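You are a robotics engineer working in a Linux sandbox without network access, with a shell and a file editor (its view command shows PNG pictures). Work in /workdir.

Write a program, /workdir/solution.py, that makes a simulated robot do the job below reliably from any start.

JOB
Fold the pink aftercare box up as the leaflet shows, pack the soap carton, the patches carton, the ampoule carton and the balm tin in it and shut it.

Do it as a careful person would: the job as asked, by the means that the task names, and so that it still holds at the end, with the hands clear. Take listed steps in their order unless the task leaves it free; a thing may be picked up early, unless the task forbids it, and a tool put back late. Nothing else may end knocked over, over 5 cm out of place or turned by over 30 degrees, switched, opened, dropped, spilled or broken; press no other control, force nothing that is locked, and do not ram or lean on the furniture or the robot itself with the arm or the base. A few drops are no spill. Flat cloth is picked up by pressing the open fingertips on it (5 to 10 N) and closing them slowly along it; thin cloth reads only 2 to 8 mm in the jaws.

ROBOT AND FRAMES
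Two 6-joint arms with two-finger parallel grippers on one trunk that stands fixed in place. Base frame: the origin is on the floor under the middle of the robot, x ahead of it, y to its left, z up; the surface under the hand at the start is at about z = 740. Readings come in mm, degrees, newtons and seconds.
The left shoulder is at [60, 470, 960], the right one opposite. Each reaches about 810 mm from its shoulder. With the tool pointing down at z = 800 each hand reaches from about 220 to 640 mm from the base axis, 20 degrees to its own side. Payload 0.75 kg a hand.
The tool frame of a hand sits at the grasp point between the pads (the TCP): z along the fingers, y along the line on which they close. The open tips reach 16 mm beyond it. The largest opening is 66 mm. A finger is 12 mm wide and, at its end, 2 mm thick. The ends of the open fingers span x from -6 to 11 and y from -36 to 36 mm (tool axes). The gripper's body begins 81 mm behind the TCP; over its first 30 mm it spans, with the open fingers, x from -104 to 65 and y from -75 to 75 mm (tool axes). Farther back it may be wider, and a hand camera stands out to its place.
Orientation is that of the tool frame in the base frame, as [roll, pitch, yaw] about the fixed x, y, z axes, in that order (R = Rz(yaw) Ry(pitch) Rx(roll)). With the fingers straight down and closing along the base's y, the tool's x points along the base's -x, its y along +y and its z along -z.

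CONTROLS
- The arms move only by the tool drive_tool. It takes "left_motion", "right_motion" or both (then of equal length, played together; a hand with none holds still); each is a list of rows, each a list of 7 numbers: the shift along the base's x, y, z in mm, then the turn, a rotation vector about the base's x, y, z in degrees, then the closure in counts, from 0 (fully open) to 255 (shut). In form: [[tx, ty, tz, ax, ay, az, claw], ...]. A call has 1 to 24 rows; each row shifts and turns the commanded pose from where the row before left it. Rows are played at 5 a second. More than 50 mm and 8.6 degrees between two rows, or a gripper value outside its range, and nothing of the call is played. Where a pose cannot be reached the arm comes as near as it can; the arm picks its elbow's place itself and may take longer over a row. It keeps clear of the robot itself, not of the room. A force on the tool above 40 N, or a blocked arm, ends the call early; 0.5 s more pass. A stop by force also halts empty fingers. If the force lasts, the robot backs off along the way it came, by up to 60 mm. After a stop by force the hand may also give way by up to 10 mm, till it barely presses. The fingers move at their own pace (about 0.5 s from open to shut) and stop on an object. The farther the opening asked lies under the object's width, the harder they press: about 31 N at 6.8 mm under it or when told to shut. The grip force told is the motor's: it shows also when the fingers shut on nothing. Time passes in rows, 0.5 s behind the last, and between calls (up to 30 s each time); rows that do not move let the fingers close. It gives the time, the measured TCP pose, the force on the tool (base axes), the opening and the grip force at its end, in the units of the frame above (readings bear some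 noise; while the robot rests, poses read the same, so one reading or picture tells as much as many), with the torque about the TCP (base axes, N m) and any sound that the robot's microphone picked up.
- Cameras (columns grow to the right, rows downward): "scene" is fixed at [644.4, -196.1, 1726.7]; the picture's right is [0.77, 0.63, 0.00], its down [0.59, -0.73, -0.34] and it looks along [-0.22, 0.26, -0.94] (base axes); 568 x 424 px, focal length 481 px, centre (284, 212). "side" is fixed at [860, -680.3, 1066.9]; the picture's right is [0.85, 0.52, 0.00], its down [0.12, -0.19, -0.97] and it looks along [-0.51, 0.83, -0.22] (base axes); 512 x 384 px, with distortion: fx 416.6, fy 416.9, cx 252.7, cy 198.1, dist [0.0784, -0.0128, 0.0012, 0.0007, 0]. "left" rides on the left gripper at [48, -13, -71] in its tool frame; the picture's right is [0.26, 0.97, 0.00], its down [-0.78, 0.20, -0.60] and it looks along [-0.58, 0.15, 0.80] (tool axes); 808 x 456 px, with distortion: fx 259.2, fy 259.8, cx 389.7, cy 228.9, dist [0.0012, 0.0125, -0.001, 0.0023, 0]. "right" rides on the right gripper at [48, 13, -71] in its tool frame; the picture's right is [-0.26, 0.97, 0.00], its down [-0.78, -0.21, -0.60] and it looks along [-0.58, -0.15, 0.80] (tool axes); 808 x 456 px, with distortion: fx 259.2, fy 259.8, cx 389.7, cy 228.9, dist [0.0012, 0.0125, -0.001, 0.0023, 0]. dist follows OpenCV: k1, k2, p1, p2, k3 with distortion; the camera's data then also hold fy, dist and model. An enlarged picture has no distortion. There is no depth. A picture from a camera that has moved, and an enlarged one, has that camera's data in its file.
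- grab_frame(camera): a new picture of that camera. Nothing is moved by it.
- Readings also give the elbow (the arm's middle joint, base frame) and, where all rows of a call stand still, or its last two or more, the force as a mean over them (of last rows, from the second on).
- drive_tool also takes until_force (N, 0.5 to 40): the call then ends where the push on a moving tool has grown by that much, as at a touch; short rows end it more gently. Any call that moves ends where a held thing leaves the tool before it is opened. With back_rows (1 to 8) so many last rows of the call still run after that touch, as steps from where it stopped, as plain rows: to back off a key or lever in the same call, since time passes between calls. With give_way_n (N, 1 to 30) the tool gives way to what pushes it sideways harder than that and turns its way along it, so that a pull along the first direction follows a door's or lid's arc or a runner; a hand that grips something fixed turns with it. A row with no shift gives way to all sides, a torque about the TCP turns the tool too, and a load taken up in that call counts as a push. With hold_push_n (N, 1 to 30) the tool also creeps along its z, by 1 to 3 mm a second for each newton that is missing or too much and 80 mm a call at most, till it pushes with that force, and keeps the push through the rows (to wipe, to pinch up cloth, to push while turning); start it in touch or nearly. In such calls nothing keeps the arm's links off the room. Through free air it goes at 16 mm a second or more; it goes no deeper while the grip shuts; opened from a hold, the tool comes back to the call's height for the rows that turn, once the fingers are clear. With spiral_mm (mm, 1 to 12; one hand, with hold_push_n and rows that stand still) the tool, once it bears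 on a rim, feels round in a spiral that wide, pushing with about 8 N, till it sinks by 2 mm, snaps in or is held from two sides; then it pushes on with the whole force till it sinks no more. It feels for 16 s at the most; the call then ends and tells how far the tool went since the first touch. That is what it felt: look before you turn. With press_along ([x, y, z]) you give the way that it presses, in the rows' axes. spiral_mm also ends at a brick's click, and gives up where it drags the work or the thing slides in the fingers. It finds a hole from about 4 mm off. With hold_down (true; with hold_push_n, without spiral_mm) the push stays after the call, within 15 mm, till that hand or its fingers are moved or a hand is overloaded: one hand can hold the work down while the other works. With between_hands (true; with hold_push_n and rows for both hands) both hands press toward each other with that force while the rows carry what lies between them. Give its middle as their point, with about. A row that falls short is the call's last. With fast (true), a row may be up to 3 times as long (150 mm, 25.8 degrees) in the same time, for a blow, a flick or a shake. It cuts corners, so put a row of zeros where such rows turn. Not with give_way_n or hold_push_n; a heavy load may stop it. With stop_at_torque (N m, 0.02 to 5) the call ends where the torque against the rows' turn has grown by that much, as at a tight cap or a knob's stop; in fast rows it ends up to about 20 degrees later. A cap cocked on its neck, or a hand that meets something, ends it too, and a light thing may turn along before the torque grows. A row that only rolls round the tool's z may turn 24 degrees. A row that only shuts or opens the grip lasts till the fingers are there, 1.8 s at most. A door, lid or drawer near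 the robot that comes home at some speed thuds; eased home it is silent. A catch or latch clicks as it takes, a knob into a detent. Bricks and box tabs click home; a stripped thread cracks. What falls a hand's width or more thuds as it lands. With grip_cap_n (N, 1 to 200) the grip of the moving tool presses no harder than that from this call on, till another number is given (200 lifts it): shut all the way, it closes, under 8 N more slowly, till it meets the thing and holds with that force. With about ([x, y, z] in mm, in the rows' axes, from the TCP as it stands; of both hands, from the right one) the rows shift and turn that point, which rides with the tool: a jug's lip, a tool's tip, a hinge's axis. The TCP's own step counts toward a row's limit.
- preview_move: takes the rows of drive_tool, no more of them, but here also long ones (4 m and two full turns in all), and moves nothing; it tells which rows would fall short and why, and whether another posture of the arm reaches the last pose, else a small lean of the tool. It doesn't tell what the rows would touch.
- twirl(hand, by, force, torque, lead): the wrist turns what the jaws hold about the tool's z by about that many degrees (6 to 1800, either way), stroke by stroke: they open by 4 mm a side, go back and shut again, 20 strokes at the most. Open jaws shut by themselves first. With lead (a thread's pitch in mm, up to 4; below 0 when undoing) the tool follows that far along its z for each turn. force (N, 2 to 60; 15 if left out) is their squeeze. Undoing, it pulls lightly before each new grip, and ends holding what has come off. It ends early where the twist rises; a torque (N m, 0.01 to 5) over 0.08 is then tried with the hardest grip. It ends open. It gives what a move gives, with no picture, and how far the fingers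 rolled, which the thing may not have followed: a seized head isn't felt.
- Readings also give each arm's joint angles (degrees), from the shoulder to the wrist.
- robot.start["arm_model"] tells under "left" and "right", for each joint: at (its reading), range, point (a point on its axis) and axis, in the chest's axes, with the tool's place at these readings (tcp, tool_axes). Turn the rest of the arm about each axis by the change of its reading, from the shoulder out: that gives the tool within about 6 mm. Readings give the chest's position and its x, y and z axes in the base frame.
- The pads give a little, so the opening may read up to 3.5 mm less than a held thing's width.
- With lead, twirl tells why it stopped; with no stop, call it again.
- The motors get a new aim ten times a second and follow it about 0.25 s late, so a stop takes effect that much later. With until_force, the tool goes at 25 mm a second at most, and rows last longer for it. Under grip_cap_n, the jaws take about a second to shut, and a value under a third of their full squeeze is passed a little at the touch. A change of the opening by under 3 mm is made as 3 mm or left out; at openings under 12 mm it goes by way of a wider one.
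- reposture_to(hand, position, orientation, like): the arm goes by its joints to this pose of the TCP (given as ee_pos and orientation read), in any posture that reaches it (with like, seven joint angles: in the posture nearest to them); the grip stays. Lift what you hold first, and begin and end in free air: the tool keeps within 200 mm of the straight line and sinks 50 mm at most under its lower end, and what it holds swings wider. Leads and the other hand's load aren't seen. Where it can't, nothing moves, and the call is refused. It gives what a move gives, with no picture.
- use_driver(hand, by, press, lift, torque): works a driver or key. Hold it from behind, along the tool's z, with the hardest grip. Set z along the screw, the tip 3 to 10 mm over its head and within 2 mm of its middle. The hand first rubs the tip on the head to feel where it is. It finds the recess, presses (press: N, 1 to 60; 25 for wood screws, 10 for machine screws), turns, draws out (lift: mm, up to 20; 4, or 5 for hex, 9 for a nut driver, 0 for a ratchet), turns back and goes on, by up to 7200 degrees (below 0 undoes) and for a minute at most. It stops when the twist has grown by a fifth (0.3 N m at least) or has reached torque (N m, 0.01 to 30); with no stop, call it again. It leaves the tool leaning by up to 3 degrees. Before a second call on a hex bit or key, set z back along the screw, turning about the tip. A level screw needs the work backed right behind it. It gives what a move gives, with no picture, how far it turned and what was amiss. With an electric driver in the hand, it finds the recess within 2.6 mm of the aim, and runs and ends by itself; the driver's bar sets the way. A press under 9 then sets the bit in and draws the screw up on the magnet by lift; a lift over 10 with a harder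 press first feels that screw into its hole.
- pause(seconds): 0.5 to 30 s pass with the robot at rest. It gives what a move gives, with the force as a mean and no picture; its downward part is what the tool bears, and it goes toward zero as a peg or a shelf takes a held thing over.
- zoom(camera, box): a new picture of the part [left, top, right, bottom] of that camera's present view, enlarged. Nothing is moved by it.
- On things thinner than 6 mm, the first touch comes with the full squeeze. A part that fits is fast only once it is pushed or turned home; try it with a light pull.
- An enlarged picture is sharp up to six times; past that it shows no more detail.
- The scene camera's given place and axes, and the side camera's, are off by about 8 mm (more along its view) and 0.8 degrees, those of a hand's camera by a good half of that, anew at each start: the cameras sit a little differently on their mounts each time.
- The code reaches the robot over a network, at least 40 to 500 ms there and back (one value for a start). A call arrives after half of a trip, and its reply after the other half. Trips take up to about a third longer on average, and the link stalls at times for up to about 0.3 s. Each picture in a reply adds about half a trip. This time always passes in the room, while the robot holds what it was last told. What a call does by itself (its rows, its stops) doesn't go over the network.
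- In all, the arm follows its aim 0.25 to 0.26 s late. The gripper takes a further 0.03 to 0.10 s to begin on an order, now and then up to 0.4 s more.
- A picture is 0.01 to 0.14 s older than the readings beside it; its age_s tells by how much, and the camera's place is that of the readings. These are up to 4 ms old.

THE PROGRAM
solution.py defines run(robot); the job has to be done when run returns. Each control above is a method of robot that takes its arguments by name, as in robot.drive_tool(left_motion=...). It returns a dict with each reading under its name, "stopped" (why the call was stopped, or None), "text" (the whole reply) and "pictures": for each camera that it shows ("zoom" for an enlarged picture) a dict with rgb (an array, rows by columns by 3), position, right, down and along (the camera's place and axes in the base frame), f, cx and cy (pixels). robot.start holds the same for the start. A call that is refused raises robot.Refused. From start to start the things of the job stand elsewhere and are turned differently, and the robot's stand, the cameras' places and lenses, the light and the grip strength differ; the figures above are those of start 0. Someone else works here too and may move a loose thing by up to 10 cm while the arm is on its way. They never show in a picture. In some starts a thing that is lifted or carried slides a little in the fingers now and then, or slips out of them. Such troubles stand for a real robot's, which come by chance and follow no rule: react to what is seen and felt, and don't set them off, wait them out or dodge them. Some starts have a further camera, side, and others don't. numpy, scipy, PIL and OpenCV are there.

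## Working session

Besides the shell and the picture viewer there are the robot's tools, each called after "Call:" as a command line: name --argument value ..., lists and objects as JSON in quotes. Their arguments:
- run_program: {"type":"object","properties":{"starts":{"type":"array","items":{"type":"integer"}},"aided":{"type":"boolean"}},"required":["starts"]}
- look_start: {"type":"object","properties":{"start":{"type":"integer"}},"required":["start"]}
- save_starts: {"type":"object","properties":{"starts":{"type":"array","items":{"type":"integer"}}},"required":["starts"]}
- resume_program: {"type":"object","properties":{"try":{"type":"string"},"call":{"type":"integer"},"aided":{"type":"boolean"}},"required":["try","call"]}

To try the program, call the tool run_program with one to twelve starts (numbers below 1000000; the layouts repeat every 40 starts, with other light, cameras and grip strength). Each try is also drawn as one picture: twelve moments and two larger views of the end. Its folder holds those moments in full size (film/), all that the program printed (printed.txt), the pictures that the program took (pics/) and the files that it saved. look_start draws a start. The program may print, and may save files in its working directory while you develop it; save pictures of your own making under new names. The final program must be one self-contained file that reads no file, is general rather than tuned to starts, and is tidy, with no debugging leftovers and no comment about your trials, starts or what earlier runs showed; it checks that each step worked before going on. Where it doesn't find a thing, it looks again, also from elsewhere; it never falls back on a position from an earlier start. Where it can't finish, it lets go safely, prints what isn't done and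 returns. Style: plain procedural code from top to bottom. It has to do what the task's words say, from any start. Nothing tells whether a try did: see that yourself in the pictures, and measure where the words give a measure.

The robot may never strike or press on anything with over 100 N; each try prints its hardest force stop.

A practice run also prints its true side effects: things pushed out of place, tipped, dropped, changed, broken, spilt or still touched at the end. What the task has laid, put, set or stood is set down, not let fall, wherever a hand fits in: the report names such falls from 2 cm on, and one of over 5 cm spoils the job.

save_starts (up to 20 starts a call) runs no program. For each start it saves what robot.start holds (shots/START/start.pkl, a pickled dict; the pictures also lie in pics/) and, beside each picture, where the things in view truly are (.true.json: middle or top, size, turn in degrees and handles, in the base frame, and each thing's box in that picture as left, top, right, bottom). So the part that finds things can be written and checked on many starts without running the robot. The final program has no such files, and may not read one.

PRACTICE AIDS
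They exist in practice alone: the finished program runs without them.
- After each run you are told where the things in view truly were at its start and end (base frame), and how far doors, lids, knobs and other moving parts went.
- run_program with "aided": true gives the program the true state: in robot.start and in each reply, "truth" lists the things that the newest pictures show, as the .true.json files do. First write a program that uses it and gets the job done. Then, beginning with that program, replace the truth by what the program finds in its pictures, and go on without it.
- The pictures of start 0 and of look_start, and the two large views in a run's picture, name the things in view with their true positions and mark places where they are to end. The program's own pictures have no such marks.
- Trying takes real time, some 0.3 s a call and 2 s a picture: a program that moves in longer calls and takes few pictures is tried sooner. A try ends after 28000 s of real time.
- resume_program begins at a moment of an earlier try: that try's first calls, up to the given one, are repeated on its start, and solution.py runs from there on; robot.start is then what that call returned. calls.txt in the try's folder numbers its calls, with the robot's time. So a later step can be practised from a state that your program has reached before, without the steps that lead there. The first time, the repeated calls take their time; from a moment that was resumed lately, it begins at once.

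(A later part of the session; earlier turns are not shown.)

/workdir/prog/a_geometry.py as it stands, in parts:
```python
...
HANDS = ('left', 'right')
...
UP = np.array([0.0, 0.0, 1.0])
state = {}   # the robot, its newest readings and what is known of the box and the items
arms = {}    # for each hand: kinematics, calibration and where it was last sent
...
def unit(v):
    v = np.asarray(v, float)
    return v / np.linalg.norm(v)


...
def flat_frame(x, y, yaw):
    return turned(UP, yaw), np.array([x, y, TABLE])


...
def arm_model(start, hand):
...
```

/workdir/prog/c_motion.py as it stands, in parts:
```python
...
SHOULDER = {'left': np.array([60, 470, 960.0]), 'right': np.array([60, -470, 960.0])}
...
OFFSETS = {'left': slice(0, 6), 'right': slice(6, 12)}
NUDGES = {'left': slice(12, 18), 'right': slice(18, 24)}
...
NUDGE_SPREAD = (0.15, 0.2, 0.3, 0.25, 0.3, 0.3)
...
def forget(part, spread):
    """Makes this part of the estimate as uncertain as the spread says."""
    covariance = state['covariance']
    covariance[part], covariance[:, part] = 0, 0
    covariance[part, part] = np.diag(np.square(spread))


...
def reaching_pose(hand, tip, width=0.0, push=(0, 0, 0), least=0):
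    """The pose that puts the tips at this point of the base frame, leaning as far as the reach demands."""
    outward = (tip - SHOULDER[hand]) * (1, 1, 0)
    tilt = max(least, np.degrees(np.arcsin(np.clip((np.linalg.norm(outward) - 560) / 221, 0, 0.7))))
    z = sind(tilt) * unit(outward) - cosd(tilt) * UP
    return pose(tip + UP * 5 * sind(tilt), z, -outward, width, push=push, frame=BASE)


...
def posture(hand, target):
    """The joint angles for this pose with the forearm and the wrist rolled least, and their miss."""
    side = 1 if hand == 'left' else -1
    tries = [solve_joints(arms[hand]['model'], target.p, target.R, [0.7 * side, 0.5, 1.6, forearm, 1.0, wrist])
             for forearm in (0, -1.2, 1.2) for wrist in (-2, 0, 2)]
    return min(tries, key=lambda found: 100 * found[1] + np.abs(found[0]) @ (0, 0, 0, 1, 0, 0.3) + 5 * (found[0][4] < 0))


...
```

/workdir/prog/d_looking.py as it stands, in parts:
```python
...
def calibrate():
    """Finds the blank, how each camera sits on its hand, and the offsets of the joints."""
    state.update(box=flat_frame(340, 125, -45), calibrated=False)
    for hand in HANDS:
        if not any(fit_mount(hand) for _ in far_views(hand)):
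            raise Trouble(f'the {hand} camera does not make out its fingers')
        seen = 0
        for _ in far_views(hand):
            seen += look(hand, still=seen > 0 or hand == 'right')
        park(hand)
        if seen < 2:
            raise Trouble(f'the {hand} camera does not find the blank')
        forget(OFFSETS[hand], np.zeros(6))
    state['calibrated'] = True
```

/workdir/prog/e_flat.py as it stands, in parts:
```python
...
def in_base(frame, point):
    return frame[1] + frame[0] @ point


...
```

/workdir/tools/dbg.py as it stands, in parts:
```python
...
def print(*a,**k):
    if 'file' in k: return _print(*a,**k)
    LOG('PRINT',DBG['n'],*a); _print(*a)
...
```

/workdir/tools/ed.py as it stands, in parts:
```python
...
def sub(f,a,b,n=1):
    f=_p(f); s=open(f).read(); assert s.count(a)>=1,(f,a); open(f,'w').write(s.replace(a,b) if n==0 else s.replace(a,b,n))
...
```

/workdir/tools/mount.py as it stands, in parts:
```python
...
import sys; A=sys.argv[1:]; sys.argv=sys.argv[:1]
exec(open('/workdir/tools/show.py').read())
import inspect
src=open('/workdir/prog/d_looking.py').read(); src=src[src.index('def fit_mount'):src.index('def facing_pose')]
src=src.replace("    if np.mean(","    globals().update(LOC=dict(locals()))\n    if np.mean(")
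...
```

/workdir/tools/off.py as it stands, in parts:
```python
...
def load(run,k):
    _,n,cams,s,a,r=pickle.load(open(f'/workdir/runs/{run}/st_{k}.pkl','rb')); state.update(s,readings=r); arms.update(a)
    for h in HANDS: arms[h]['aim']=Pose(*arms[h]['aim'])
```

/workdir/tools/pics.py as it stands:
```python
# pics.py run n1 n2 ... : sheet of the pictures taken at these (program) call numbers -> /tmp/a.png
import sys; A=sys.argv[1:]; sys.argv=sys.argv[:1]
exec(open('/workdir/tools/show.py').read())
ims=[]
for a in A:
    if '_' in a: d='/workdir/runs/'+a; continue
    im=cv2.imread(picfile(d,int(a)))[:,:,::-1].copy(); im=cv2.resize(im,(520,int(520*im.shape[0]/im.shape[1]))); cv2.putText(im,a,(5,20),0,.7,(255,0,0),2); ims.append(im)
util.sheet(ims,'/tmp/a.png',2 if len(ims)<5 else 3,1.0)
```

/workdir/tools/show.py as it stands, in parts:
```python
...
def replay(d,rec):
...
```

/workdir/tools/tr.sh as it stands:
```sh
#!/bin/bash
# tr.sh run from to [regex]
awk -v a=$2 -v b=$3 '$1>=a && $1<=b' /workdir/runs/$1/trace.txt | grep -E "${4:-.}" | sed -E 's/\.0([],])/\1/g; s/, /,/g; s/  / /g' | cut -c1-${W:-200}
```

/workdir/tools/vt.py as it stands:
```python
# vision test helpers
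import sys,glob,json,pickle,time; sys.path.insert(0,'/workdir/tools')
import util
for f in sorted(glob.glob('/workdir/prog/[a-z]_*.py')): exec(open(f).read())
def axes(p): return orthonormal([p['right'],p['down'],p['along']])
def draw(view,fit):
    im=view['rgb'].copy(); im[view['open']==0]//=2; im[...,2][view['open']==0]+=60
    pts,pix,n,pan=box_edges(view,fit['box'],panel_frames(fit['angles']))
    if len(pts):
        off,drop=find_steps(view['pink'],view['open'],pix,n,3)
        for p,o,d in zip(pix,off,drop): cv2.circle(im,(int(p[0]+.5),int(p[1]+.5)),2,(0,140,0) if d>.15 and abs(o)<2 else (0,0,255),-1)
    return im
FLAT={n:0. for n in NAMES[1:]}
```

```bash
cd /workdir && W=190 tools/tr.sh 097_start106 850 884; echo; W=190 tools/tr.sh 097_start106 949 964; echo; n=$(grep -E "look [0-9]+ swing" runs/097_start109/log.txt | awk '{print $2}'); W=190 tools/tr.sh 097_start109 $((n-8)) $((n+14))
```

```text
850 swing_lid_over l [-0.5,215,37.3] off [-0.5,-1.6,1.6] F [10,5,-5] w 45.9/46 g 0.0
851 swing_lid_over l [-1.3,79.3,71] off [-1.2,-4.9,-1.3] F [0,2,2] w 65.7/66 g 0.1
852 swing_lid_over l [-1.4,48.5,56] off [-1.2,-1.1,-0.6] F [-0,4,4] w 56.4/57 g 0.1 r [0.9,-67.5,41.1] off [0.9,5.3,2.9] F [-0,-4,-2] w 25.7/24 g 0.0
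853 swing_lid_over l [-1.3,48.1,55.7] off [-1.2,-1.4,-0.9] F [0,4,4] w 56.4/57 g 0.0 r [0.9,-67.5,41.1] off [0.9,5.3,3] F [-0,-4,-2] w 25.7/24 g 0.0
855 swing_lid_over l [-1.3,49.9,54.9] off [-1.2,0.4,-1.7] F [-2,-1,4] w 56.7/57 g 0.8 r [-0.3,-72.6,37.5] off [-0.3,0.4,-0.5] F [-1,2,1] w 25.7/24 g 0.0
856 swing_lid_over r [-2.4,-119.1,131.2] off [-2.3,1,1.2] F [3,-5,-0] w 66.0/66 g 0.1
857 look l [-1.3,50.1,54.8] off [-1.2,0.5,-1.8] F [-1,0,4] w 56.7/57 g 0.5 r [-1.7,-118.9,131.5] off [-1.6,1.1,1.5] F [3,-4,1] w 66.0/66 g 0.1
859 tuck_flap r [-1.2,-29.6,133.2] off [-1.1,-0.1,1.1] F [-2,7,0] w 44.0/44 g 0.0
860 tuck_flap l [-1.4,43.2,53.3] off [-1.3,-1.5,-2.8] F [5,2,4] w 47.7/47 g 0.9 r [-0.6,-28.4,119.1] off [-0.6,-0.7,-2.1] F [-0,0,3] w 44.3/44 g 0.2
861 tuck_flap l [-2.8,42.1,53.3] off [-2.6,-6.1,-2.3] F [-6,1,4] w 36.6/36 g 0.0 r [-0.7,-23.1,115.7] off [-0.7,1.1,-0.1] F [3,-16,1] w 44.6/44 g 1.6
862 tuck_flap l [-2.8,48,52.7] off [-2.5,-3.6,-2.5] F [-8,3,5] w 26.4/26 g 0.5 r [-0.6,-18.2,112.9] off [-0.6,1.4,1] F [3,-18,2] w 45.0/44 g 3.1
863 bear_down r [0.4,-22.7,100] off [0.3,2.3,6] F [-3,3,4] w 45.0/44 g 3.9
864 bear_down r [1.2,-26.5,88.1] off [1.1,-1.2,-5.9] F [1,-10,4] w 45.0/44 g 3.0
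865 bear_down r [1.2,-24.9,89.8] off [1.1,1.8,5] F [-2,3,2] w 45.3/44 g 4.3
866 bear_down r [0.9,-26.5,85.2] off [0.9,0.2,0.3] F [-0,-4,5] w 45.0/44 g 3.6
867 bear_down r [0.7,-29.5,77.5] off [0.6,-0.6,-0.7] F [-2,5,1] w 45.0/44 g 2.9
868 bear_down r [0.5,-30.4,74.7] off [0.5,0.8,3.2] F [-1,2,3] w 45.0/44 g 3.8
869 bear_down r [0.2,-32.3,71.2] off [0.2,1.4,6.4] F [-1,-1,6] w 45.0/44 g 3.8
870 bear_down r [0.1,-32.9,69.2] off [0.1,0.8,4.4] F [3,-11,11] w 44.6/44 g 2.1
871 bear_down r [0.1,-32.9,69] off [0.1,0.8,4.2] F [2,-9,10] w 44.6/44 g 1.5
872 bear_down r [0,-32.9,68.9] off [0,0.9,4.1] F [1,-6,10] w 45.0/44 g 2.6
873 bear_down r [-1.4,-17.2,96.1] off [-1.4,1.8,2.1] F [2,-19,3] w 45.0/44 g 3.6
874 bear_down r [0.3,-20,87.3] off [0.3,0.7,2.5] F [-3,5,3] w 45.3/44 g 3.9
875 bear_down r [0.9,-23,77.1] off [0.9,-0.2,-1.1] F [-3,5,-0] w 45.0/44 g 3.6
876 bear_down r [0.7,-24.4,73.6] off [0.7,0.7,2.1] F [-3,4,0] w 45.0/44 g 3.0
877 bear_down r [-0.9,-26,72.2] off [-0.8,1.6,7.4] F [-3,3,4] w 44.6/44 g 2.2
878 bear_down r [-0,-26,68.3] off [0,1.6,3.6] F [-1,-4,9] w 44.0/44 g 0.4
879 bear_down r [0,-26,68] off [0,1.6,3.3] F [-0,-4,8] w 44.0/44 g 0.6
880 tuck_flap l [-2.9,51.5,52.3] off [-2.6,-0.2,-5.7] F [4,1,-3] w 26.4/26 g 0.1 r [0.3,-44.3,55.9] off [0.4,3.9,7.1] F [-0,3,14] w 65.7/66 g 0.3
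881 tuck_flap l [-2.9,51.5,52.3] off [-2.6,-0.2,-5.7] F [4,2,-4] w 26.4/26 g 0.0 r [0.3,-44.3,55.9] off [0.4,3.9,7.1] F [-0,4,15] w 65.7/66 g 0.0
883 tuck_flap l [-1.8,80.1,74.1] off [-1.6,0.5,-2.3] F [-0,1,-4] w 57.4/57 g 0.0 r [0.2,-45.5,75.4] off [0.2,2.9,3.7] F [0,-1,-3] w 65.7/66 g 0.2
884 tuck_flap l [-2,112.6,182.9] off [-1.9,3.1,-3.6] F [-1,1,-4] w 57.4/57 g 0.1 r [0.1,-46.9,144.9] off [0.1,1.5,3.2] F [0,-0,-3] w 65.7/66 g 0.1

950 tuck_flap r [-0.9,-38.3,120.5] off [-0.8,1.5,0.7] F [-0,1,2] w 44.0/44 g 0.0
951 tuck_flap l [-2.1,40.9,52.2] off [-2.1,-3,-3.8] F [5,2,-4] w 47.1/47 g 0.2 r [-0.5,-38.4,103.1] off [-0.5,-0.3,-3.8] F [1,-4,2] w 44.0/44 g 0.5
952 tuck_flap l [-3.2,41.6,51.4] off [-2.9,-5.7,-4.2] F [-7,1,3] w 36.9/36 g 0.7 r [-0.5,-30.3,99.8] off [-0.6,3.2,-0.4] F [2,-15,2] w 44.6/44 g 1.9
953 tuck_flap l [-3.5,45.5,49.8] off [-3.2,-5.3,-5.2] F [-6,2,3] w 26.4/26 g 0.8 r [-0.1,-23.8,97.3] off [-0.2,3.2,1.7] F [3,-19,3] w 45.0/44 g 4.1
954 bear_down r [-0.5,-21.5,96.6] off [-0.5,3.5,2.6] F [2,-19,3] w 45.0/44 g 3.5
955 bear_down r [0.4,-23.9,86.9] off [0.5,2.8,2.1] F [-3,10,1] w 45.0/44 g 2.7
956 bear_down r [0.6,-27,79] off [0.6,1.7,0.8] F [-3,7,0] w 44.6/44 g 1.6
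957 bear_down r [0.8,-29.1,72.7] off [0.8,1.9,1.1] F [-3,8,-1] w 44.3/44 g 1.2
958 bear_down r [0.8,-30.2,70] off [0.8,3.3,5.2] F [-2,7,1] w 44.3/44 g 1.0
959 bear_down r [0.9,-31.6,67.4] off [0.9,2,2.7] F [1,-5,7] w 44.0/44 g 0.0
960 tuck_flap l [-2.8,47.1,53.1] off [-2.6,-3.7,-4.9] F [2,1,-4] w 26.0/26 g 0.1 r [-0,-45.1,55.7] off [0.1,3.1,6.8] F [-0,4,16] w 66.0/66 g 0.0
961 tuck_flap l [-2.8,47.1,53.1] off [-2.6,-3.7,-4.9] F [3,-0,-3] w 26.0/26 g 0.0 r [0,-45.2,55.7] off [0.1,3,6.8] F [3,-5,14] w 66.0/66 g 0.1
963 tuck_flap l [-1.4,81,73.2] off [-1.3,1.4,-3.3] F [-0,-1,-4] w 57.0/57 g 0.2 r [0.2,-46,74.9] off [0.3,2.3,3.2] F [-0,1,-2] w 66.0/66 g 0.1
964 tuck_flap l [-1.3,110.5,181.4] off [-1.2,0.9,-5.1] F [1,1,-4] w 57.0/57 g 0.1 r [0.4,-46.3,145] off [0.5,2,3.3] F [0,-2,-3] w 66.0/66 g 0.1

826 swing_lid_over l [-1.8,214.6,36.6] off [-1.8,-1.5,-0.6] F [10,5,-5] w 46.6/46 g 0.1
827 swing_lid_over l [-2.4,80.2,69.3] off [-2.2,-4.1,-3] F [1,2,3] w 65.3/66 g 0.1
828 swing_lid_over l [-3,46,53] off [-3,-3.5,-3.5] F [2,5,3] w 56.8/57 g 0.2 r [1.3,-69.2,38.7] off [1.2,3.7,0.7] F [-1,-5,-4] w 24.1/24 g 0.0
829 swing_lid_over l [-3,46,52.9] off [-3,-3.5,-3.6] F [2,4,3] w 56.8/57 g 0.1 r [1.7,-69,38.7] off [1.6,3.8,0.7] F [-0,-5,-4] w 24.1/24 g 0.0
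831 swing_lid_over l [-4,47.3,52.7] off [-4,-2.2,-3.8] F [-2,-2,4] w 57.1/57 g 0.7 r [0,-73.6,36.3] off [-0,-0.6,-1.7] F [0,2,1] w 24.1/24 g 0.0
832 swing_lid_over r [-1.9,-120.2,129.4] off [-1.8,-0.2,-0.7] F [2,-4,-0] w 66.0/66 g 0.1
833 look l [-4,47.5,52.7] off [-4,-2,-3.8] F [-2,-0,4] w 57.1/57 g 0.8 r [-1.2,-119.8,130] off [-1.2,0.1,0] F [3,-5,0] w 66.0/66 g 0.0
835 tuck_flap r [-0.5,-39.8,113.1] off [-0.4,-1.2,-2.2] F [-0,1,3] w 42.8/44 g 0.1
836 tuck_flap l [-3.2,44.1,51.5] off [-3.2,-0.8,-4.5] F [9,3,-3] w 46.9/47 g 0.0 r [0.2,-38.4,100.6] off [0.2,-2.2,-4.1] F [3,-12,1] w 43.2/44 g 0.5
837 tuck_flap l [-3.7,45,51.7] off [-3.7,-3.3,-3.8] F [-6,2,4] w 37.4/36 g 1.2 r [0.1,-32.5,97.9] off [0,-0.7,-1.9] F [2,-14,1] w 43.5/44 g 1.3
838 tuck_flap l [-3.7,47.4,52] off [-3.6,-4.3,-3.1] F [-8,4,8] w 27.2/26 g 3.4 r [0.1,-25.4,95.7] off [0.1,1.2,-0.8] F [2,-16,2] w 43.9/44 g 2.3
839 bear_down r [-0,-22.7,95.2] off [-0.1,2.3,1.2] F [2,-17,3] w 43.9/44 g 2.3
840 bear_down r [2.5,-23.9,86.8] off [2.5,2.6,1.9] F [-3,8,0] w 43.5/44 g 1.5
841 bear_down r [2.9,-26.5,80.3] off [2.8,2.1,2.1] F [-2,8,0] w 43.5/44 g 1.3
842 bear_down r [3.2,-28.7,73.5] off [3.1,2.2,1.9] F [-2,7,0] w 43.5/44 g 1.6
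843 bear_down r [2.8,-31.2,67.1] off [2.8,2.4,2.4] F [-2,7,-1] w 43.5/44 g 1.7
844 tuck_flap l [-6.6,46.2,49] off [-6.2,-5.6,-9.2] F [2,0,-3] w 26.5/26 g 0.0 r [1.4,-49.1,47.8] off [1.4,-0.7,-1] F [1,-1,10] w 66.0/66 g 0.0
845 tuck_flap l [-6.6,46.2,49.1] off [-6.2,-5.6,-9.1] F [2,0,-3] w 26.5/26 g 0.0 r [1.3,-49.1,47.8] off [1.3,-0.7,-1] F [2,-5,10] w 66.0/66 g 0.0
847 tuck_flap l [-3.4,79.3,71.1] off [-3.3,-0.3,-5.5] F [1,-1,-5] w 56.4/57 g 0.1 r [0.4,-48.8,72.5] off [0.4,-0.4,0.8] F [-1,1,-4] w 66.0/66 g 0.1
848 tuck_flap l [-2.4,109.2,181.8] off [-2.2,-0.4,-4.6] F [2,1,-3] w 56.4/57 g 0.0 r [0.9,-49.8,142.3] off [0.9,-1.3,0.6] F [1,0,-4] w 66.0/66 g 0.1
```

```bash
cd /workdir && python tools/pics.py 097_start106 854 858 882 945 949 962 097_start109 830 834 846
```

```text
(no output)
```

View /tmp/a.png

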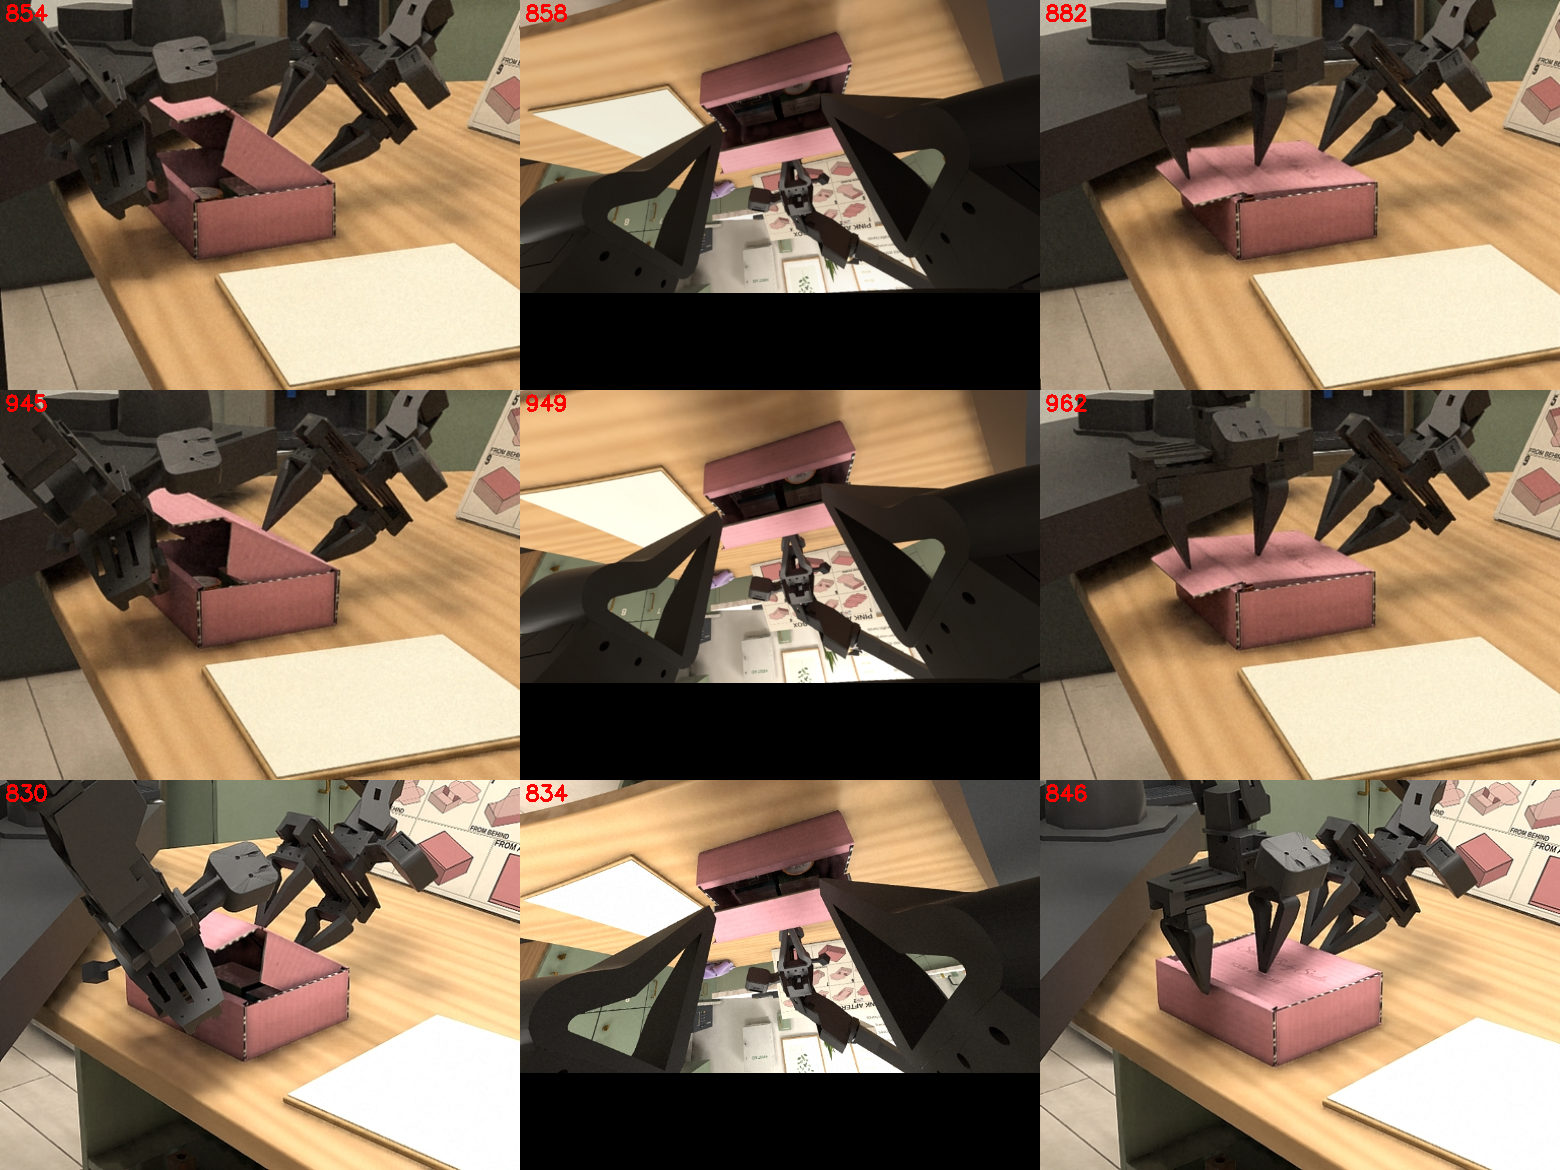

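```bash
cd /workdir && cat > tools/errs.py <<'E'
import sys,glob,re,numpy as np
G=[('l','slide_blank|arrange'),('l','fold_flat',(1,2,4)),('l','pin'),('l','fold_ear'),('l','fold_flat',(7,8)),('l','raise_back'),('l','shut_lid'),('r','fold_ear|fold_front'),('r','hold_front'),('r','put_in_box'),('r','shut_lid|swing|settle')]
print('   ',*[f'{g[0]}:{g[1][:7]:7s}' for g in G])
for a in sys.argv[1:]:
  for d in sorted(glob.glob('/workdir/runs/'+a+'*')):
    R=[];k=0
    for l in open(d+'/log.txt'):
        if l.startswith('STEP'): k=int(l.split()[1])
        m=re.match(r' look \d+ (\w+) (\w) .*err (\[\S*\])',l)
        if m and 'FAILED' not in l: R.append((m[2],m[1],k,eval(m[3])))
    out=[]
    for g in G:
        v=[r[3] for r in R if r[0]==g[0] and re.match(g[1],r[1]) and (len(g)<3 or r[2] in g[2])]
        if g==('l','shut_lid'): v=v[1:]
        out.append('%4d,%-4d'%tuple(np.median(v,0)[:2].round()) if v else ' '*9)
    print(d[-3:],*out)
E
python tools/errs.py 095 097 092
```

```text
    l:slide_b l:fold_fl l:pin     l:fold_ea l:fold_fl l:raise_b l:shut_li r:fold_ea r:hold_fr r:put_in_ r:shut_li
t73   -1,-2      1,-1      0,-2     -2,-6      2,-2      0,-2      2,-2      4,0       2,0       2,1       1,1   
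t78    0,2       0,3       1,0       0,-2      1,3       1,3       4,4      -1,2      -1,2       0,2      -2,2   
t79   -8,0      -6,0      -7,-2     -6,-5     -6,0      -5,0      -4,0      -1,5      -1,4       0,5      -2,4   
t83    8,8       8,9       9,7       9,6      12,8       7,9      13,7      -3,-1     -3,-1     -1,0      -2,-1  
t85    1,0       2,-1      2,-2      2,-4      1,0       2,0       6,1       5,0       5,2       6,2       4,3   
t86   -4,0      -3,0      -4,-2     -4,-4     -2,0      -3,-1     -1,2       0,6       0,4       5,5       2,5   
t87   -4,-3     -4,-2     -4,-4     -4,-6     -2,-3     -7,-3     -2,-2     -3,0      -4,1      -2,2      -3,2   
t88  -19,-8    -19,-8    -20,-9    -20,-9    -19,-6    -18,-8    -20,-7     -7,6      -7,6      -4,5      -6,7   
t89   -7,4      -4,4      -6,4      -5,1      -5,4      -4,4      -2,4      -4,6      -4,5      -2,5      -4,7   
t90   -2,3      -3,3      -2,1      -2,-2     -1,2       0,3       2,4      -5,2      -7,2      -5,2      -5,2   
t91   -6,-2     -5,-2     -6,-4     -6,-6     -5,-1     -5,-2     -2,0      -3,1      -4,1      -1,2      -1,2   
t92    3,-5      4,-6      3,-8      2,-10     2,-6      1,-5      4,-4      4,-4      3,-3      7,-3      3,-2  
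105    2,-4      4,-2      3,-4      2,-6      4,-3      4,-3      5,-2      5,-3      4,-1      7,-2      3,0   
106  -18,-10   -16,-10   -19,-12   -19,-13   -17,-9    -19,-11   -16,-10    -8,1     -10,1      -7,2      -9,1   
107   -5,4      -2,5      -3,3      -3,2      -4,5      -3,4       1,4      -5,2      -5,2      -4,2      -6,2   
108    1,-4      1,-2      2,-4      0,-7      1,-3      1,-3      3,-3      0,-3     -1,-4     -1,-2     -2,-3  
109   -7,-4     -5,-3     -6,-4     -6,-6     -5,-2     -7,-4     -3,-2      0,3      -1,2       4,2       0,3   
110    8,11      8,11      7,10      8,8      10,11     10,10     14,10      0,2       0,2      -2,2      -1,4   
111   -5,7      -6,9      -5,6      -4,4      -3,8      -4,8       0,8     -10,4     -10,3      -9,4      -9,4   
112    8,2       8,2       8,1       8,-1      8,3       5,1      12,2       8,0       8,0       8,0       8,1   
113    2,-1                                                                                                      
114    6,4       7,6       6,4       6,2       8,5       6,5      10,5       2,-4      2,-2      0,-2     -1,-1  
t93    6,-1      5,0       6,-2      6,-4      7,0       4,0       8,2       5,1       4,1       6,0       3,2   
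t95   -6,-6     -6,-6     -6,-8     -8,-10    -7,-5     -8,-5     -6,-3     -5,-3     -5,-2     -2,-3     -5,-2  
t56    3,4       4,5       4,3       4,2       5,5       3,4       8,4       0,0      -1,-1      0,0       0,1   
t57   -2,-2     -2,-1     -2,-2     -2,-4      0,0      -2,-2      2,-2     -4,-2     -5,-2     -6,-1     -5,-1  
t58   10,3       9,3      10,1      10,0      10,2       7,3      12,3       2,-4      1,-4      0,-4      0,-3  
t59    3,8       4,8       4,6       4,3       6,7       6,7       8,6      -3,4      -4,4      -3,5      -3,5   
t60    1,-2      3,-1      2,-2      3,-4      4,-2      4,-2      5,0       2,1       1,3       6,0       3,0   
t61    4,4       5,4       4,2       4,0       7,3       5,4       7,3       2,0       0,0       4,-1     -1,2   
t62   -2,5      -1,5      -2,4       0,2       0,5       2,5                -1,3      -2,2                       
t63   -4,1      -3,1      -4,0      -4,-2     -3,1      -3,1      -1,2      -3,-1     -4,-1     -2,-2     -4,2   
t64    1,0       1,2       1,0       1,-2      4,0                          -3,1      -5,0                       
t65    3,-5      4,-4      2,-4      2,-6      4,-4      2,-5      4,-4      5,-5      4,-4      6,-4      3,-2  
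t66  -18,-11   -17,-11   -20,-12   -20,-14   -17,-11   -20,-12   -10,-6     -8,0      -9,-1     -6,0      -9,0   
t67   -4,4      -2,5      -3,4      -2,1      -3,4      -4,3                -4,2      -4,0      -3,3             
```

```bash
cd /workdir && cat tools/show.py | head -30; cat tools/ed.py; cat tools/dry_extra.py | head -60
```

```text
# show.py run_dir n1 n2 ... : replays looks offline with the present vision code -> /tmp/a.png
exec(open('/workdir/tools/vt.py').read())
SHORT={n:''.join(w[0] for w in n.split()) for n in NAMES[1:]}; SHORT.update(lid='lid',flap='fl')
def picfile(d,n):
    calls=[int(l.split()[0]) for l in open(d+'/calls.txt') if l.split()[-1] in('grab_frame','zoom')]
    files=sorted((f for f in glob.glob(d+'/pics/*.png') if '/000_' not in f),key=lambda f:int(f.split('/')[-1].split('_')[0]))
    return files[calls.index(n)-len(calls)]
def replay(d,rec):
    h=rec['hand']; pic=util.load(picfile(d,rec['n'])); got={}
    class Rb:
        def grab_frame(s,camera): return {'pictures':{camera:pic}}
        def pause(s,seconds): return {**rec['readings'],'text':'','stopped':None}
    state.update(clicks=0,guesses=(),robot=Rb(),readings=rec['readings'],box=rec['box'],angles=dict(rec['angles']),estimate=rec['estimate'].copy(),covariance=rec['covariance'].copy(),calibrated=rec['calibrated'])
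    arms['right']=dict(holds=None); arms[h]=dict(model=rec['model'],mount=rec['mount'],holds=h=='right' and rec['readings']['right_grip_force']>4); g=globals(); sb=g['see_box']
    def spy(view,*a): got['view']=view; got.setdefault('fits',[]).append(sb(view,*a)); return got['fits'][-1]
    g['see_box']=spy; G=rec['doubt']
    if isinstance(G,dict): G=[x for k,s in G.items() for x in around(k,s)]
    rec['doubt']={k:1 for x in G for k in x}
    try: ok=look(h,G,rec['still'])
    finally: g['see_box']=sb
    fit=got['fits'][-1 if ok else 0]; T=rec['truth']; b=T.get('box'); A=fit['angles']
    err=np.array([*(state['box'][1][:2]-b['centre'][:2]),yaw_of(state['box'][0])-b['yaw']]) if b and ok else np.zeros(3)
    line=f"{d[-11:]} {rec['n']} {h[0]} {'ok' if ok else 'FAIL'} {len(got['fits'])} {fit['found']}/{fit['share']:.2f}/{fit['sure']:.1f} err {err.round(1).tolist()} "+' '.join(f"{SHORT[k]}={A[k]:.0f}({T.get(k,np.nan):.0f})~{fit['spread'][k]:.1f}" for k in A if k in rec['doubt'] or abs(A[k]-T.get(k,A[k]))>5)
    return ok,got['view'],fit,err,line
if __name__=='__main__' and len(sys.argv)>1:
    ims=[]
    for a in sys.argv[1:]:
        if '_' in a: d='/workdir/runs/'+a; L={r['n']:r for r in pickle.load(open(d+'/looks.pkl','rb'))}; continue
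        ok,v,fit,err,line=replay(d,L[int(a)]); print(line); ims.append(draw(v,fit))
    util.sheet(ims,'/tmp/a.png',2 if len(ims)<5 else 3,1.0 if len(ims)<5 else 0.66)
import os
def _p(f): return '/workdir/'+f if os.path.exists('/workdir/'+f) else '/workdir/prog/'+f+'.py'*(not f.endswith('.py'))
def sub(f,a,b,n=1):
    f=_p(f); s=open(f).read(); assert s.count(a)>=1,(f,a); open(f,'w').write(s.replace(a,b) if n==0 else s.replace(a,b,n))
def between(f,a,b,new):
    f=_p(f); s=open(f).read(); i=s.index(a); j=s.index(b,i) if b else len(s); open(f,'w').write(s[:i]+new+s[j:])
import json
_look=look
def look(hand,doubt=(),still=False):
    for n in EARS:
        if state['angles'][n]==70: state['angles'][n]=80.
    return _look(hand,doubt,still)
WORLD={}
for f in glob.glob('/workdir/shots/%s/pics/*.true.json'%os.environ.get('LAYOUT',5)):
    j=json.load(open(f))
    for t in j if isinstance(j,list) else j.get('things',j):
        if t['name'] in ITEMS: WORLD[t['name']]=item_frame(t['name'],np.array(t['centre'])-UP*ITEMS[t['name']].size[2]/2,t['yaw'])
def look_for(name,near,span,*o):
    CALLS[0]+=2; return state['items'].get(name,WORLD[name])
def tell(n):
    g=globals()[n]
    def f(*a): print('  ',n,*[x for x in a if isinstance(x,(str,int))]); return g(*a)
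    globals()[n]=f
tell('rake'); tell('move_aside')
```

```bash
cd /workdir && cat > tools/recal.py <<'E'
import sys; A=sys.argv[1:]; sys.argv=sys.argv[:1]
exec(open('/workdir/tools/show.py').read())
for a in A:
  for d in sorted(glob.glob('/workdir/runs/'+a+'*')):
    L=pickle.load(open(d+'/looks.pkl','rb')); cal=[r for r in L if not r['calibrated']]; out=[]
    for mode in ('waist','all'):
        est,cov,box,ang=cal[0]['estimate'],cal[0]['covariance'],cal[0]['box'],cal[0]['angles']; last='left'; fell=[]
        _w=weigh_in
        def weigh_in(hand,fit,still):
            if not still: fell.append(hand[0])
            return _w(hand,fit,still)
        for r in cal:
            h=r['hand']; state.update(estimate=est.copy(),covariance=cov.copy())
            if h!=last and mode=='waist': forget(slice(1,6),np.zeros(5))
            last=h; state['estimate'][NUDGES[h]]=0; forget(NUDGES[h],NUDGE_SPREAD)
            replay(d,{**r,'estimate':state['estimate'],'covariance':state['covariance'],'box':box,'angles':ang})
            est,cov,box,ang=state['estimate'],state['covariance'],state['box'],state['angles']
        weigh_in=_w
        old=L[len(cal)]['estimate']; dl,dr=np.radians(est[[0,6]]-old[[0,6]]); t=np.array([350,90,0])
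        shift=dl*np.cross(UP,t-SHOULDER['left'])-dr*np.cross(UP,t-SHOULDER['right'])
        out.append(f"{mode} {''.join(fell)} l-r shift {shift[:2].round().tolist()} w {est[[0,6]].round(1).tolist()} maxother {np.abs(np.delete(est[:12]-old[:12],[0,6])).max():.2f}")
    print(d[-3:],*out,flush=True)
E
(python tools/recal.py 097 > /tmp/r1.txt 2>&1 &) ; python tools/recal.py 095 > /tmp/r2.txt 2>&1; sleep 20; cat /tmp/r1.txt /tmp/r2.txt
```

```text
Traceback (most recent call last):
  File "/workdir/tools/recal.py", line 16, in <module>
    replay(d,{**r,'estimate':state['estimate'],'covariance':state['covariance'],'box':box,'angles':ang})
    ~~~~~~^^^^^^^^^^^^^^^^^^^^^^^^^^^^^^^^^^^^^^^^^^^^^^^^^^^^^^^^^^^^^^^^^^^^^^^^^^^^^^^^^^^^^^^^^^^^^^
  File "<string>", line 19, in replay
  File "<string>", line 150, in look
  File "<string>", line 80, in box_is_held
  File "<string>", line 53, in reading
KeyError: 'right_grip_force'
Traceback (most recent call last):
  File "/workdir/tools/recal.py", line 16, in <module>
    replay(d,{**r,'estimate':state['estimate'],'covariance':state['covariance'],'box':box,'angles':ang})
    ~~~~~~^^^^^^^^^^^^^^^^^^^^^^^^^^^^^^^^^^^^^^^^^^^^^^^^^^^^^^^^^^^^^^^^^^^^^^^^^^^^^^^^^^^^^^^^^^^^^^
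  File "<string>", line 19, in replay
  File "<string>", line 150, in look
  File "<string>", line 80, in box_is_held
  File "<string>", line 53, in reading
KeyError: 'right_grip_force'
```

```bash
cd /workdir && python - <<'E'
exec(open('tools/ed.py').read())
sub('tools/show.py',"    h=rec['hand']; pic","    rec['readings']={'right_grip_force':0,'right_gripper_width':66,**rec['readings']}\n    h=rec['hand']; pic")
E
(python tools/recal.py 097 > /tmp/r1.txt 2>&1 &) ; python tools/recal.py 095 > /tmp/r2.txt 2>&1; sleep 20; cat /tmp/r1.txt /tmp/r2.txt
```

```text
105 waist l l-r shift [-1.0, -1.0] w [-0.3, 1.1] maxother 0.00 all l l-r shift [-1.0, -1.0] w [-0.3, 1.1] maxother 0.36
106 waist l l-r shift [-10.0, -8.0] w [-1.3, -0.6] maxother 0.00 all l l-r shift [-10.0, -8.0] w [-1.3, -0.6] maxother 0.29
107 waist l l-r shift [3.0, 2.0] w [0.6, 0.9] maxother 0.00 all l l-r shift [3.0, 2.0] w [0.6, 0.9] maxother 0.24
108 waist l l-r shift [3.0, 2.0] w [0.5, 0.8] maxother 0.00 all l l-r shift [3.0, 2.0] w [0.5, 0.8] maxother 0.02
109 waist l l-r shift [-6.0, -5.0] w [-1.1, 0.0] maxother 0.00 all l l-r shift [-6.0, -5.0] w [-1.1, 0.0] maxother 0.06
110 waist l l-r shift [11.0, 8.0] w [1.3, 1.5] maxother 0.00 all l l-r shift [11.0, 8.0] w [1.3, 1.5] maxother 0.29
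111 waist l l-r shift [7.0, 5.0] w [0.7, 2.1] maxother 0.00 all l l-r shift [7.0, 5.0] w [0.7, 2.1] maxother 0.10
112 waist l l-r shift [2.0, 2.0] w [0.4, 0.4] maxother 0.00 all l l-r shift [2.0, 2.0] w [0.4, 0.4] maxother 0.09
113 waist l l-r shift [0.0, 0.0] w [0.2, 0.9] maxother 0.00 all l l-r shift [0.0, 0.0] w [0.2, 0.9] maxother 0.04
114 waist l l-r shift [9.0, 7.0] w [1.5, 0.4] maxother 0.00 all l l-r shift [9.0, 7.0] w [1.5, 0.4] maxother 0.24
t93 waist l l-r shift [1.0, 1.0] w [0.3, -0.7] maxother 0.00 all l l-r shift [1.0, 1.0] w [0.3, -0.7] maxother 0.16
t95 waist l l-r shift [-2.0, -1.0] w [-0.2, 0.8] maxother 0.00 all l l-r shift [-2.0, -1.0] w [-0.2, 0.8] maxother 0.03
t73 waist l l-r shift [-1.0, -0.0] w [0.2, 1.0] maxother 0.00 all l l-r shift [-1.0, -0.0] w [0.2, 1.0] maxother 0.05
t78 waist l l-r shift [3.0, 2.0] w [0.5, -0.1] maxother 0.00 all l l-r shift [3.0, 2.0] w [0.5, -0.1] maxother 0.03
t79 waist l l-r shift [-4.0, -3.0] w [-0.6, -0.4] maxother 0.00 all l l-r shift [-4.0, -3.0] w [-0.6, -0.4] maxother 0.10
t83 waist l l-r shift [13.0, 10.0] w [2.1, 0.3] maxother 0.00 all l l-r shift [13.0, 10.0] w [2.1, 0.3] maxother 0.09
t85 waist l l-r shift [-2.0, -2.0] w [-0.5, -0.4] maxother 0.00 all l l-r shift [-2.0, -2.0] w [-0.5, -0.4] maxother 0.13
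t86 waist l l-r shift [-4.0, -3.0] w [-0.7, 1.8] maxother 0.00 all l l-r shift [-4.0, -3.0] w [-0.7, 1.8] maxother 0.20
t87 waist l l-r shift [-2.0, -1.0] w [-0.3, -0.8] maxother 0.00 all l l-r shift [-2.0, -1.0] w [-0.3, -0.8] maxother 0.21
t88 waist l l-r shift [-14.0, -10.0] w [-2.2, 0.9] maxother 0.00 all l l-r shift [-14.0, -10.0] w [-2.2, 0.9] maxother 0.07
t89 waist l l-r shift [-0.0, -0.0] w [0.2, 0.9] maxother 0.00 all l l-r shift [-0.0, -0.0] w [0.2, 0.9] maxother 0.25
t90 waist l l-r shift [4.0, 3.0] w [0.4, -0.5] maxother 0.00 all l l-r shift [4.0, 3.0] w [0.4, -0.5] maxother 0.09
t91 waist l l-r shift [-3.0, -3.0] w [-0.5, -0.5] maxother 0.00 all l l-r shift [-3.0, -3.0] w [-0.5, -0.5] maxother 0.13
t92 waist l l-r shift [-2.0, -1.0] w [-0.5, -0.6] maxother 0.00 all l l-r shift [-2.0, -1.0] w [-0.5, -0.6] maxother 0.06
```

```bash
cd /workdir && python - <<'E'
exec(open('tools/ed.py').read())
sub('d_looking',"""        forget(OFFSETS[hand], np.zeros(6))
    state['calibrated'] = True""","""        # the first joint's offset stays open: it shows only in how well the two hands agree
        forget(slice(OFFSETS[hand].start + 1, OFFSETS[hand].stop), np.zeros(5))
    for hand in HANDS:
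        forget(OFFSETS[hand], np.zeros(6))
    state['calibrated'] = True""")
E
cat > /tmp/reach.py <<'E'
import glob,pickle,json,numpy as np
for f_ in sorted(glob.glob('/workdir/prog/[a-z]_*.py')): exec(open(f_).read())
s=pickle.load(open('/workdir/shots/5/start.pkl','rb'))
for h in HANDS: arms[h]=dict(model=arm_model(s,h))
for d in range(660,760,10):
    t=SHOULDER['right']*(1,1,0)+d*unit((380,630,0))+UP*742
    print(d,[(round(posture('right',reaching_pose('right',t+UP*u))[1],1),np.degrees(posture('right',reaching_pose('right',t+UP*u))[0][[1,2,4]]).round().tolist()) for u in (0,90)])
for d in range(120,300,20):
    t=SHOULDER['left']*(1,1,0)+d*unit((380,-130,0))+UP*742
    print(d,[(round(posture('left',reaching_pose('left',t+UP*u))[1],1),np.degrees(posture('left',reaching_pose('left',t+UP*u))[0][[1,2,4]]).round().tolist()) for u in (0,130)])
B={}
for k in range(40):
    for f in glob.glob(f'/workdir/shots/{k}/pics/*.true.json'):
        j=json.load(open(f))
        for t in j if isinstance(j,list) else j.get('things',j):
            if t['name']=='pink aftercare box': B[k]=(*t['centre'][:2],t['yaw'])
pickle.dump(B,open('/tmp/B.pkl','wb')); print(len(B))
g=flat_frame(382,175,-32)
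print([round(np.linalg.norm((in_base(g,(*s,0))-SHOULDER['right'])[:2])) for s in ((40,-95),(40,-30),(55,25))])
print({k:[round(in_base(flat_frame(*b),(*s,0))[0]) for s in ((40,-95),(40,-30),(55,25))] for k,b in B.items() if in_base(flat_frame(*b),(40,-30,0))[0]<315})
E
python /tmp/reach.py
```

```text
660 [(np.float64(0.0), [60.0, 53.0, 40.0]), (np.float64(0.0), [52.0, 51.0, 50.0])]
670 [(np.float64(0.0), [61.0, 53.0, 37.0]), (np.float64(0.0), [53.0, 51.0, 47.0])]
680 [(np.float64(0.0), [62.0, 52.0, 33.0]), (np.float64(0.0), [53.0, 51.0, 43.0])]
690 [(np.float64(0.0), [62.0, 52.0, 29.0]), (np.float64(0.0), [54.0, 52.0, 39.0])]
700 [(np.float64(0.0), [63.0, 52.0, 26.0]), (np.float64(0.0), [54.0, 52.0, 35.0])]
710 [(np.float64(0.0), [64.0, 51.0, 22.0]), (np.float64(0.0), [55.0, 52.0, 30.0])]
720 [(np.float64(0.0), [66.0, 48.0, 21.0]), (np.float64(0.0), [57.0, 49.0, 30.0])]
730 [(np.float64(0.0), [69.0, 42.0, 25.0]), (np.float64(0.0), [60.0, 43.0, 33.0])]
740 [(np.float64(39.8), [70.0, 34.0, 28.0]), (np.float64(0.0), [64.0, 35.0, 37.0])]
750 [(np.float64(83.8), [70.0, 27.0, 32.0]), (np.float64(0.0), [70.0, 23.0, 43.0])]
120 [(np.float64(0.0), [4.0, 168.0, 8.0]), (np.float64(0.0), [-38.0, 157.0, 61.0])]
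140 [(np.float64(0.0), [6.0, 164.0, 11.0]), (np.float64(0.0), [-33.0, 154.0, 58.0])]
160 [(np.float64(0.0), [7.0, 160.0, 13.0]), (np.float64(0.0), [-28.0, 151.0, 56.0])]
180 [(np.float64(0.0), [9.0, 156.0, 15.0]), (np.float64(0.0), [-23.0, 148.0, 55.0])]
200 [(np.float64(0.0), [11.0, 152.0, 18.0]), (np.float64(0.0), [-19.0, 144.0, 54.0])]
220 [(np.float64(0.0), [12.0, 148.0, 20.0]), (np.float64(0.0), [-15.0, 141.0, 54.0])]
240 [(np.float64(0.0), [14.0, 144.0, 22.0]), (np.float64(0.0), [-11.0, 137.0, 54.0])]
260 [(np.float64(0.0), [16.0, 140.0, 24.0]), (np.float64(0.0), [-7.0, 133.0, 54.0])]
280 [(np.float64(0.0), [18.0, 135.0, 27.0]), (np.float64(0.0), [-4.0, 129.0, 54.0])]
40
[623, 688, 743]
{2: [243, 294, 347], 3: [231, 290, 346], 18: [247, 306, 362], 22: [249, 306, 362], 33: [225, 284, 340]}
```

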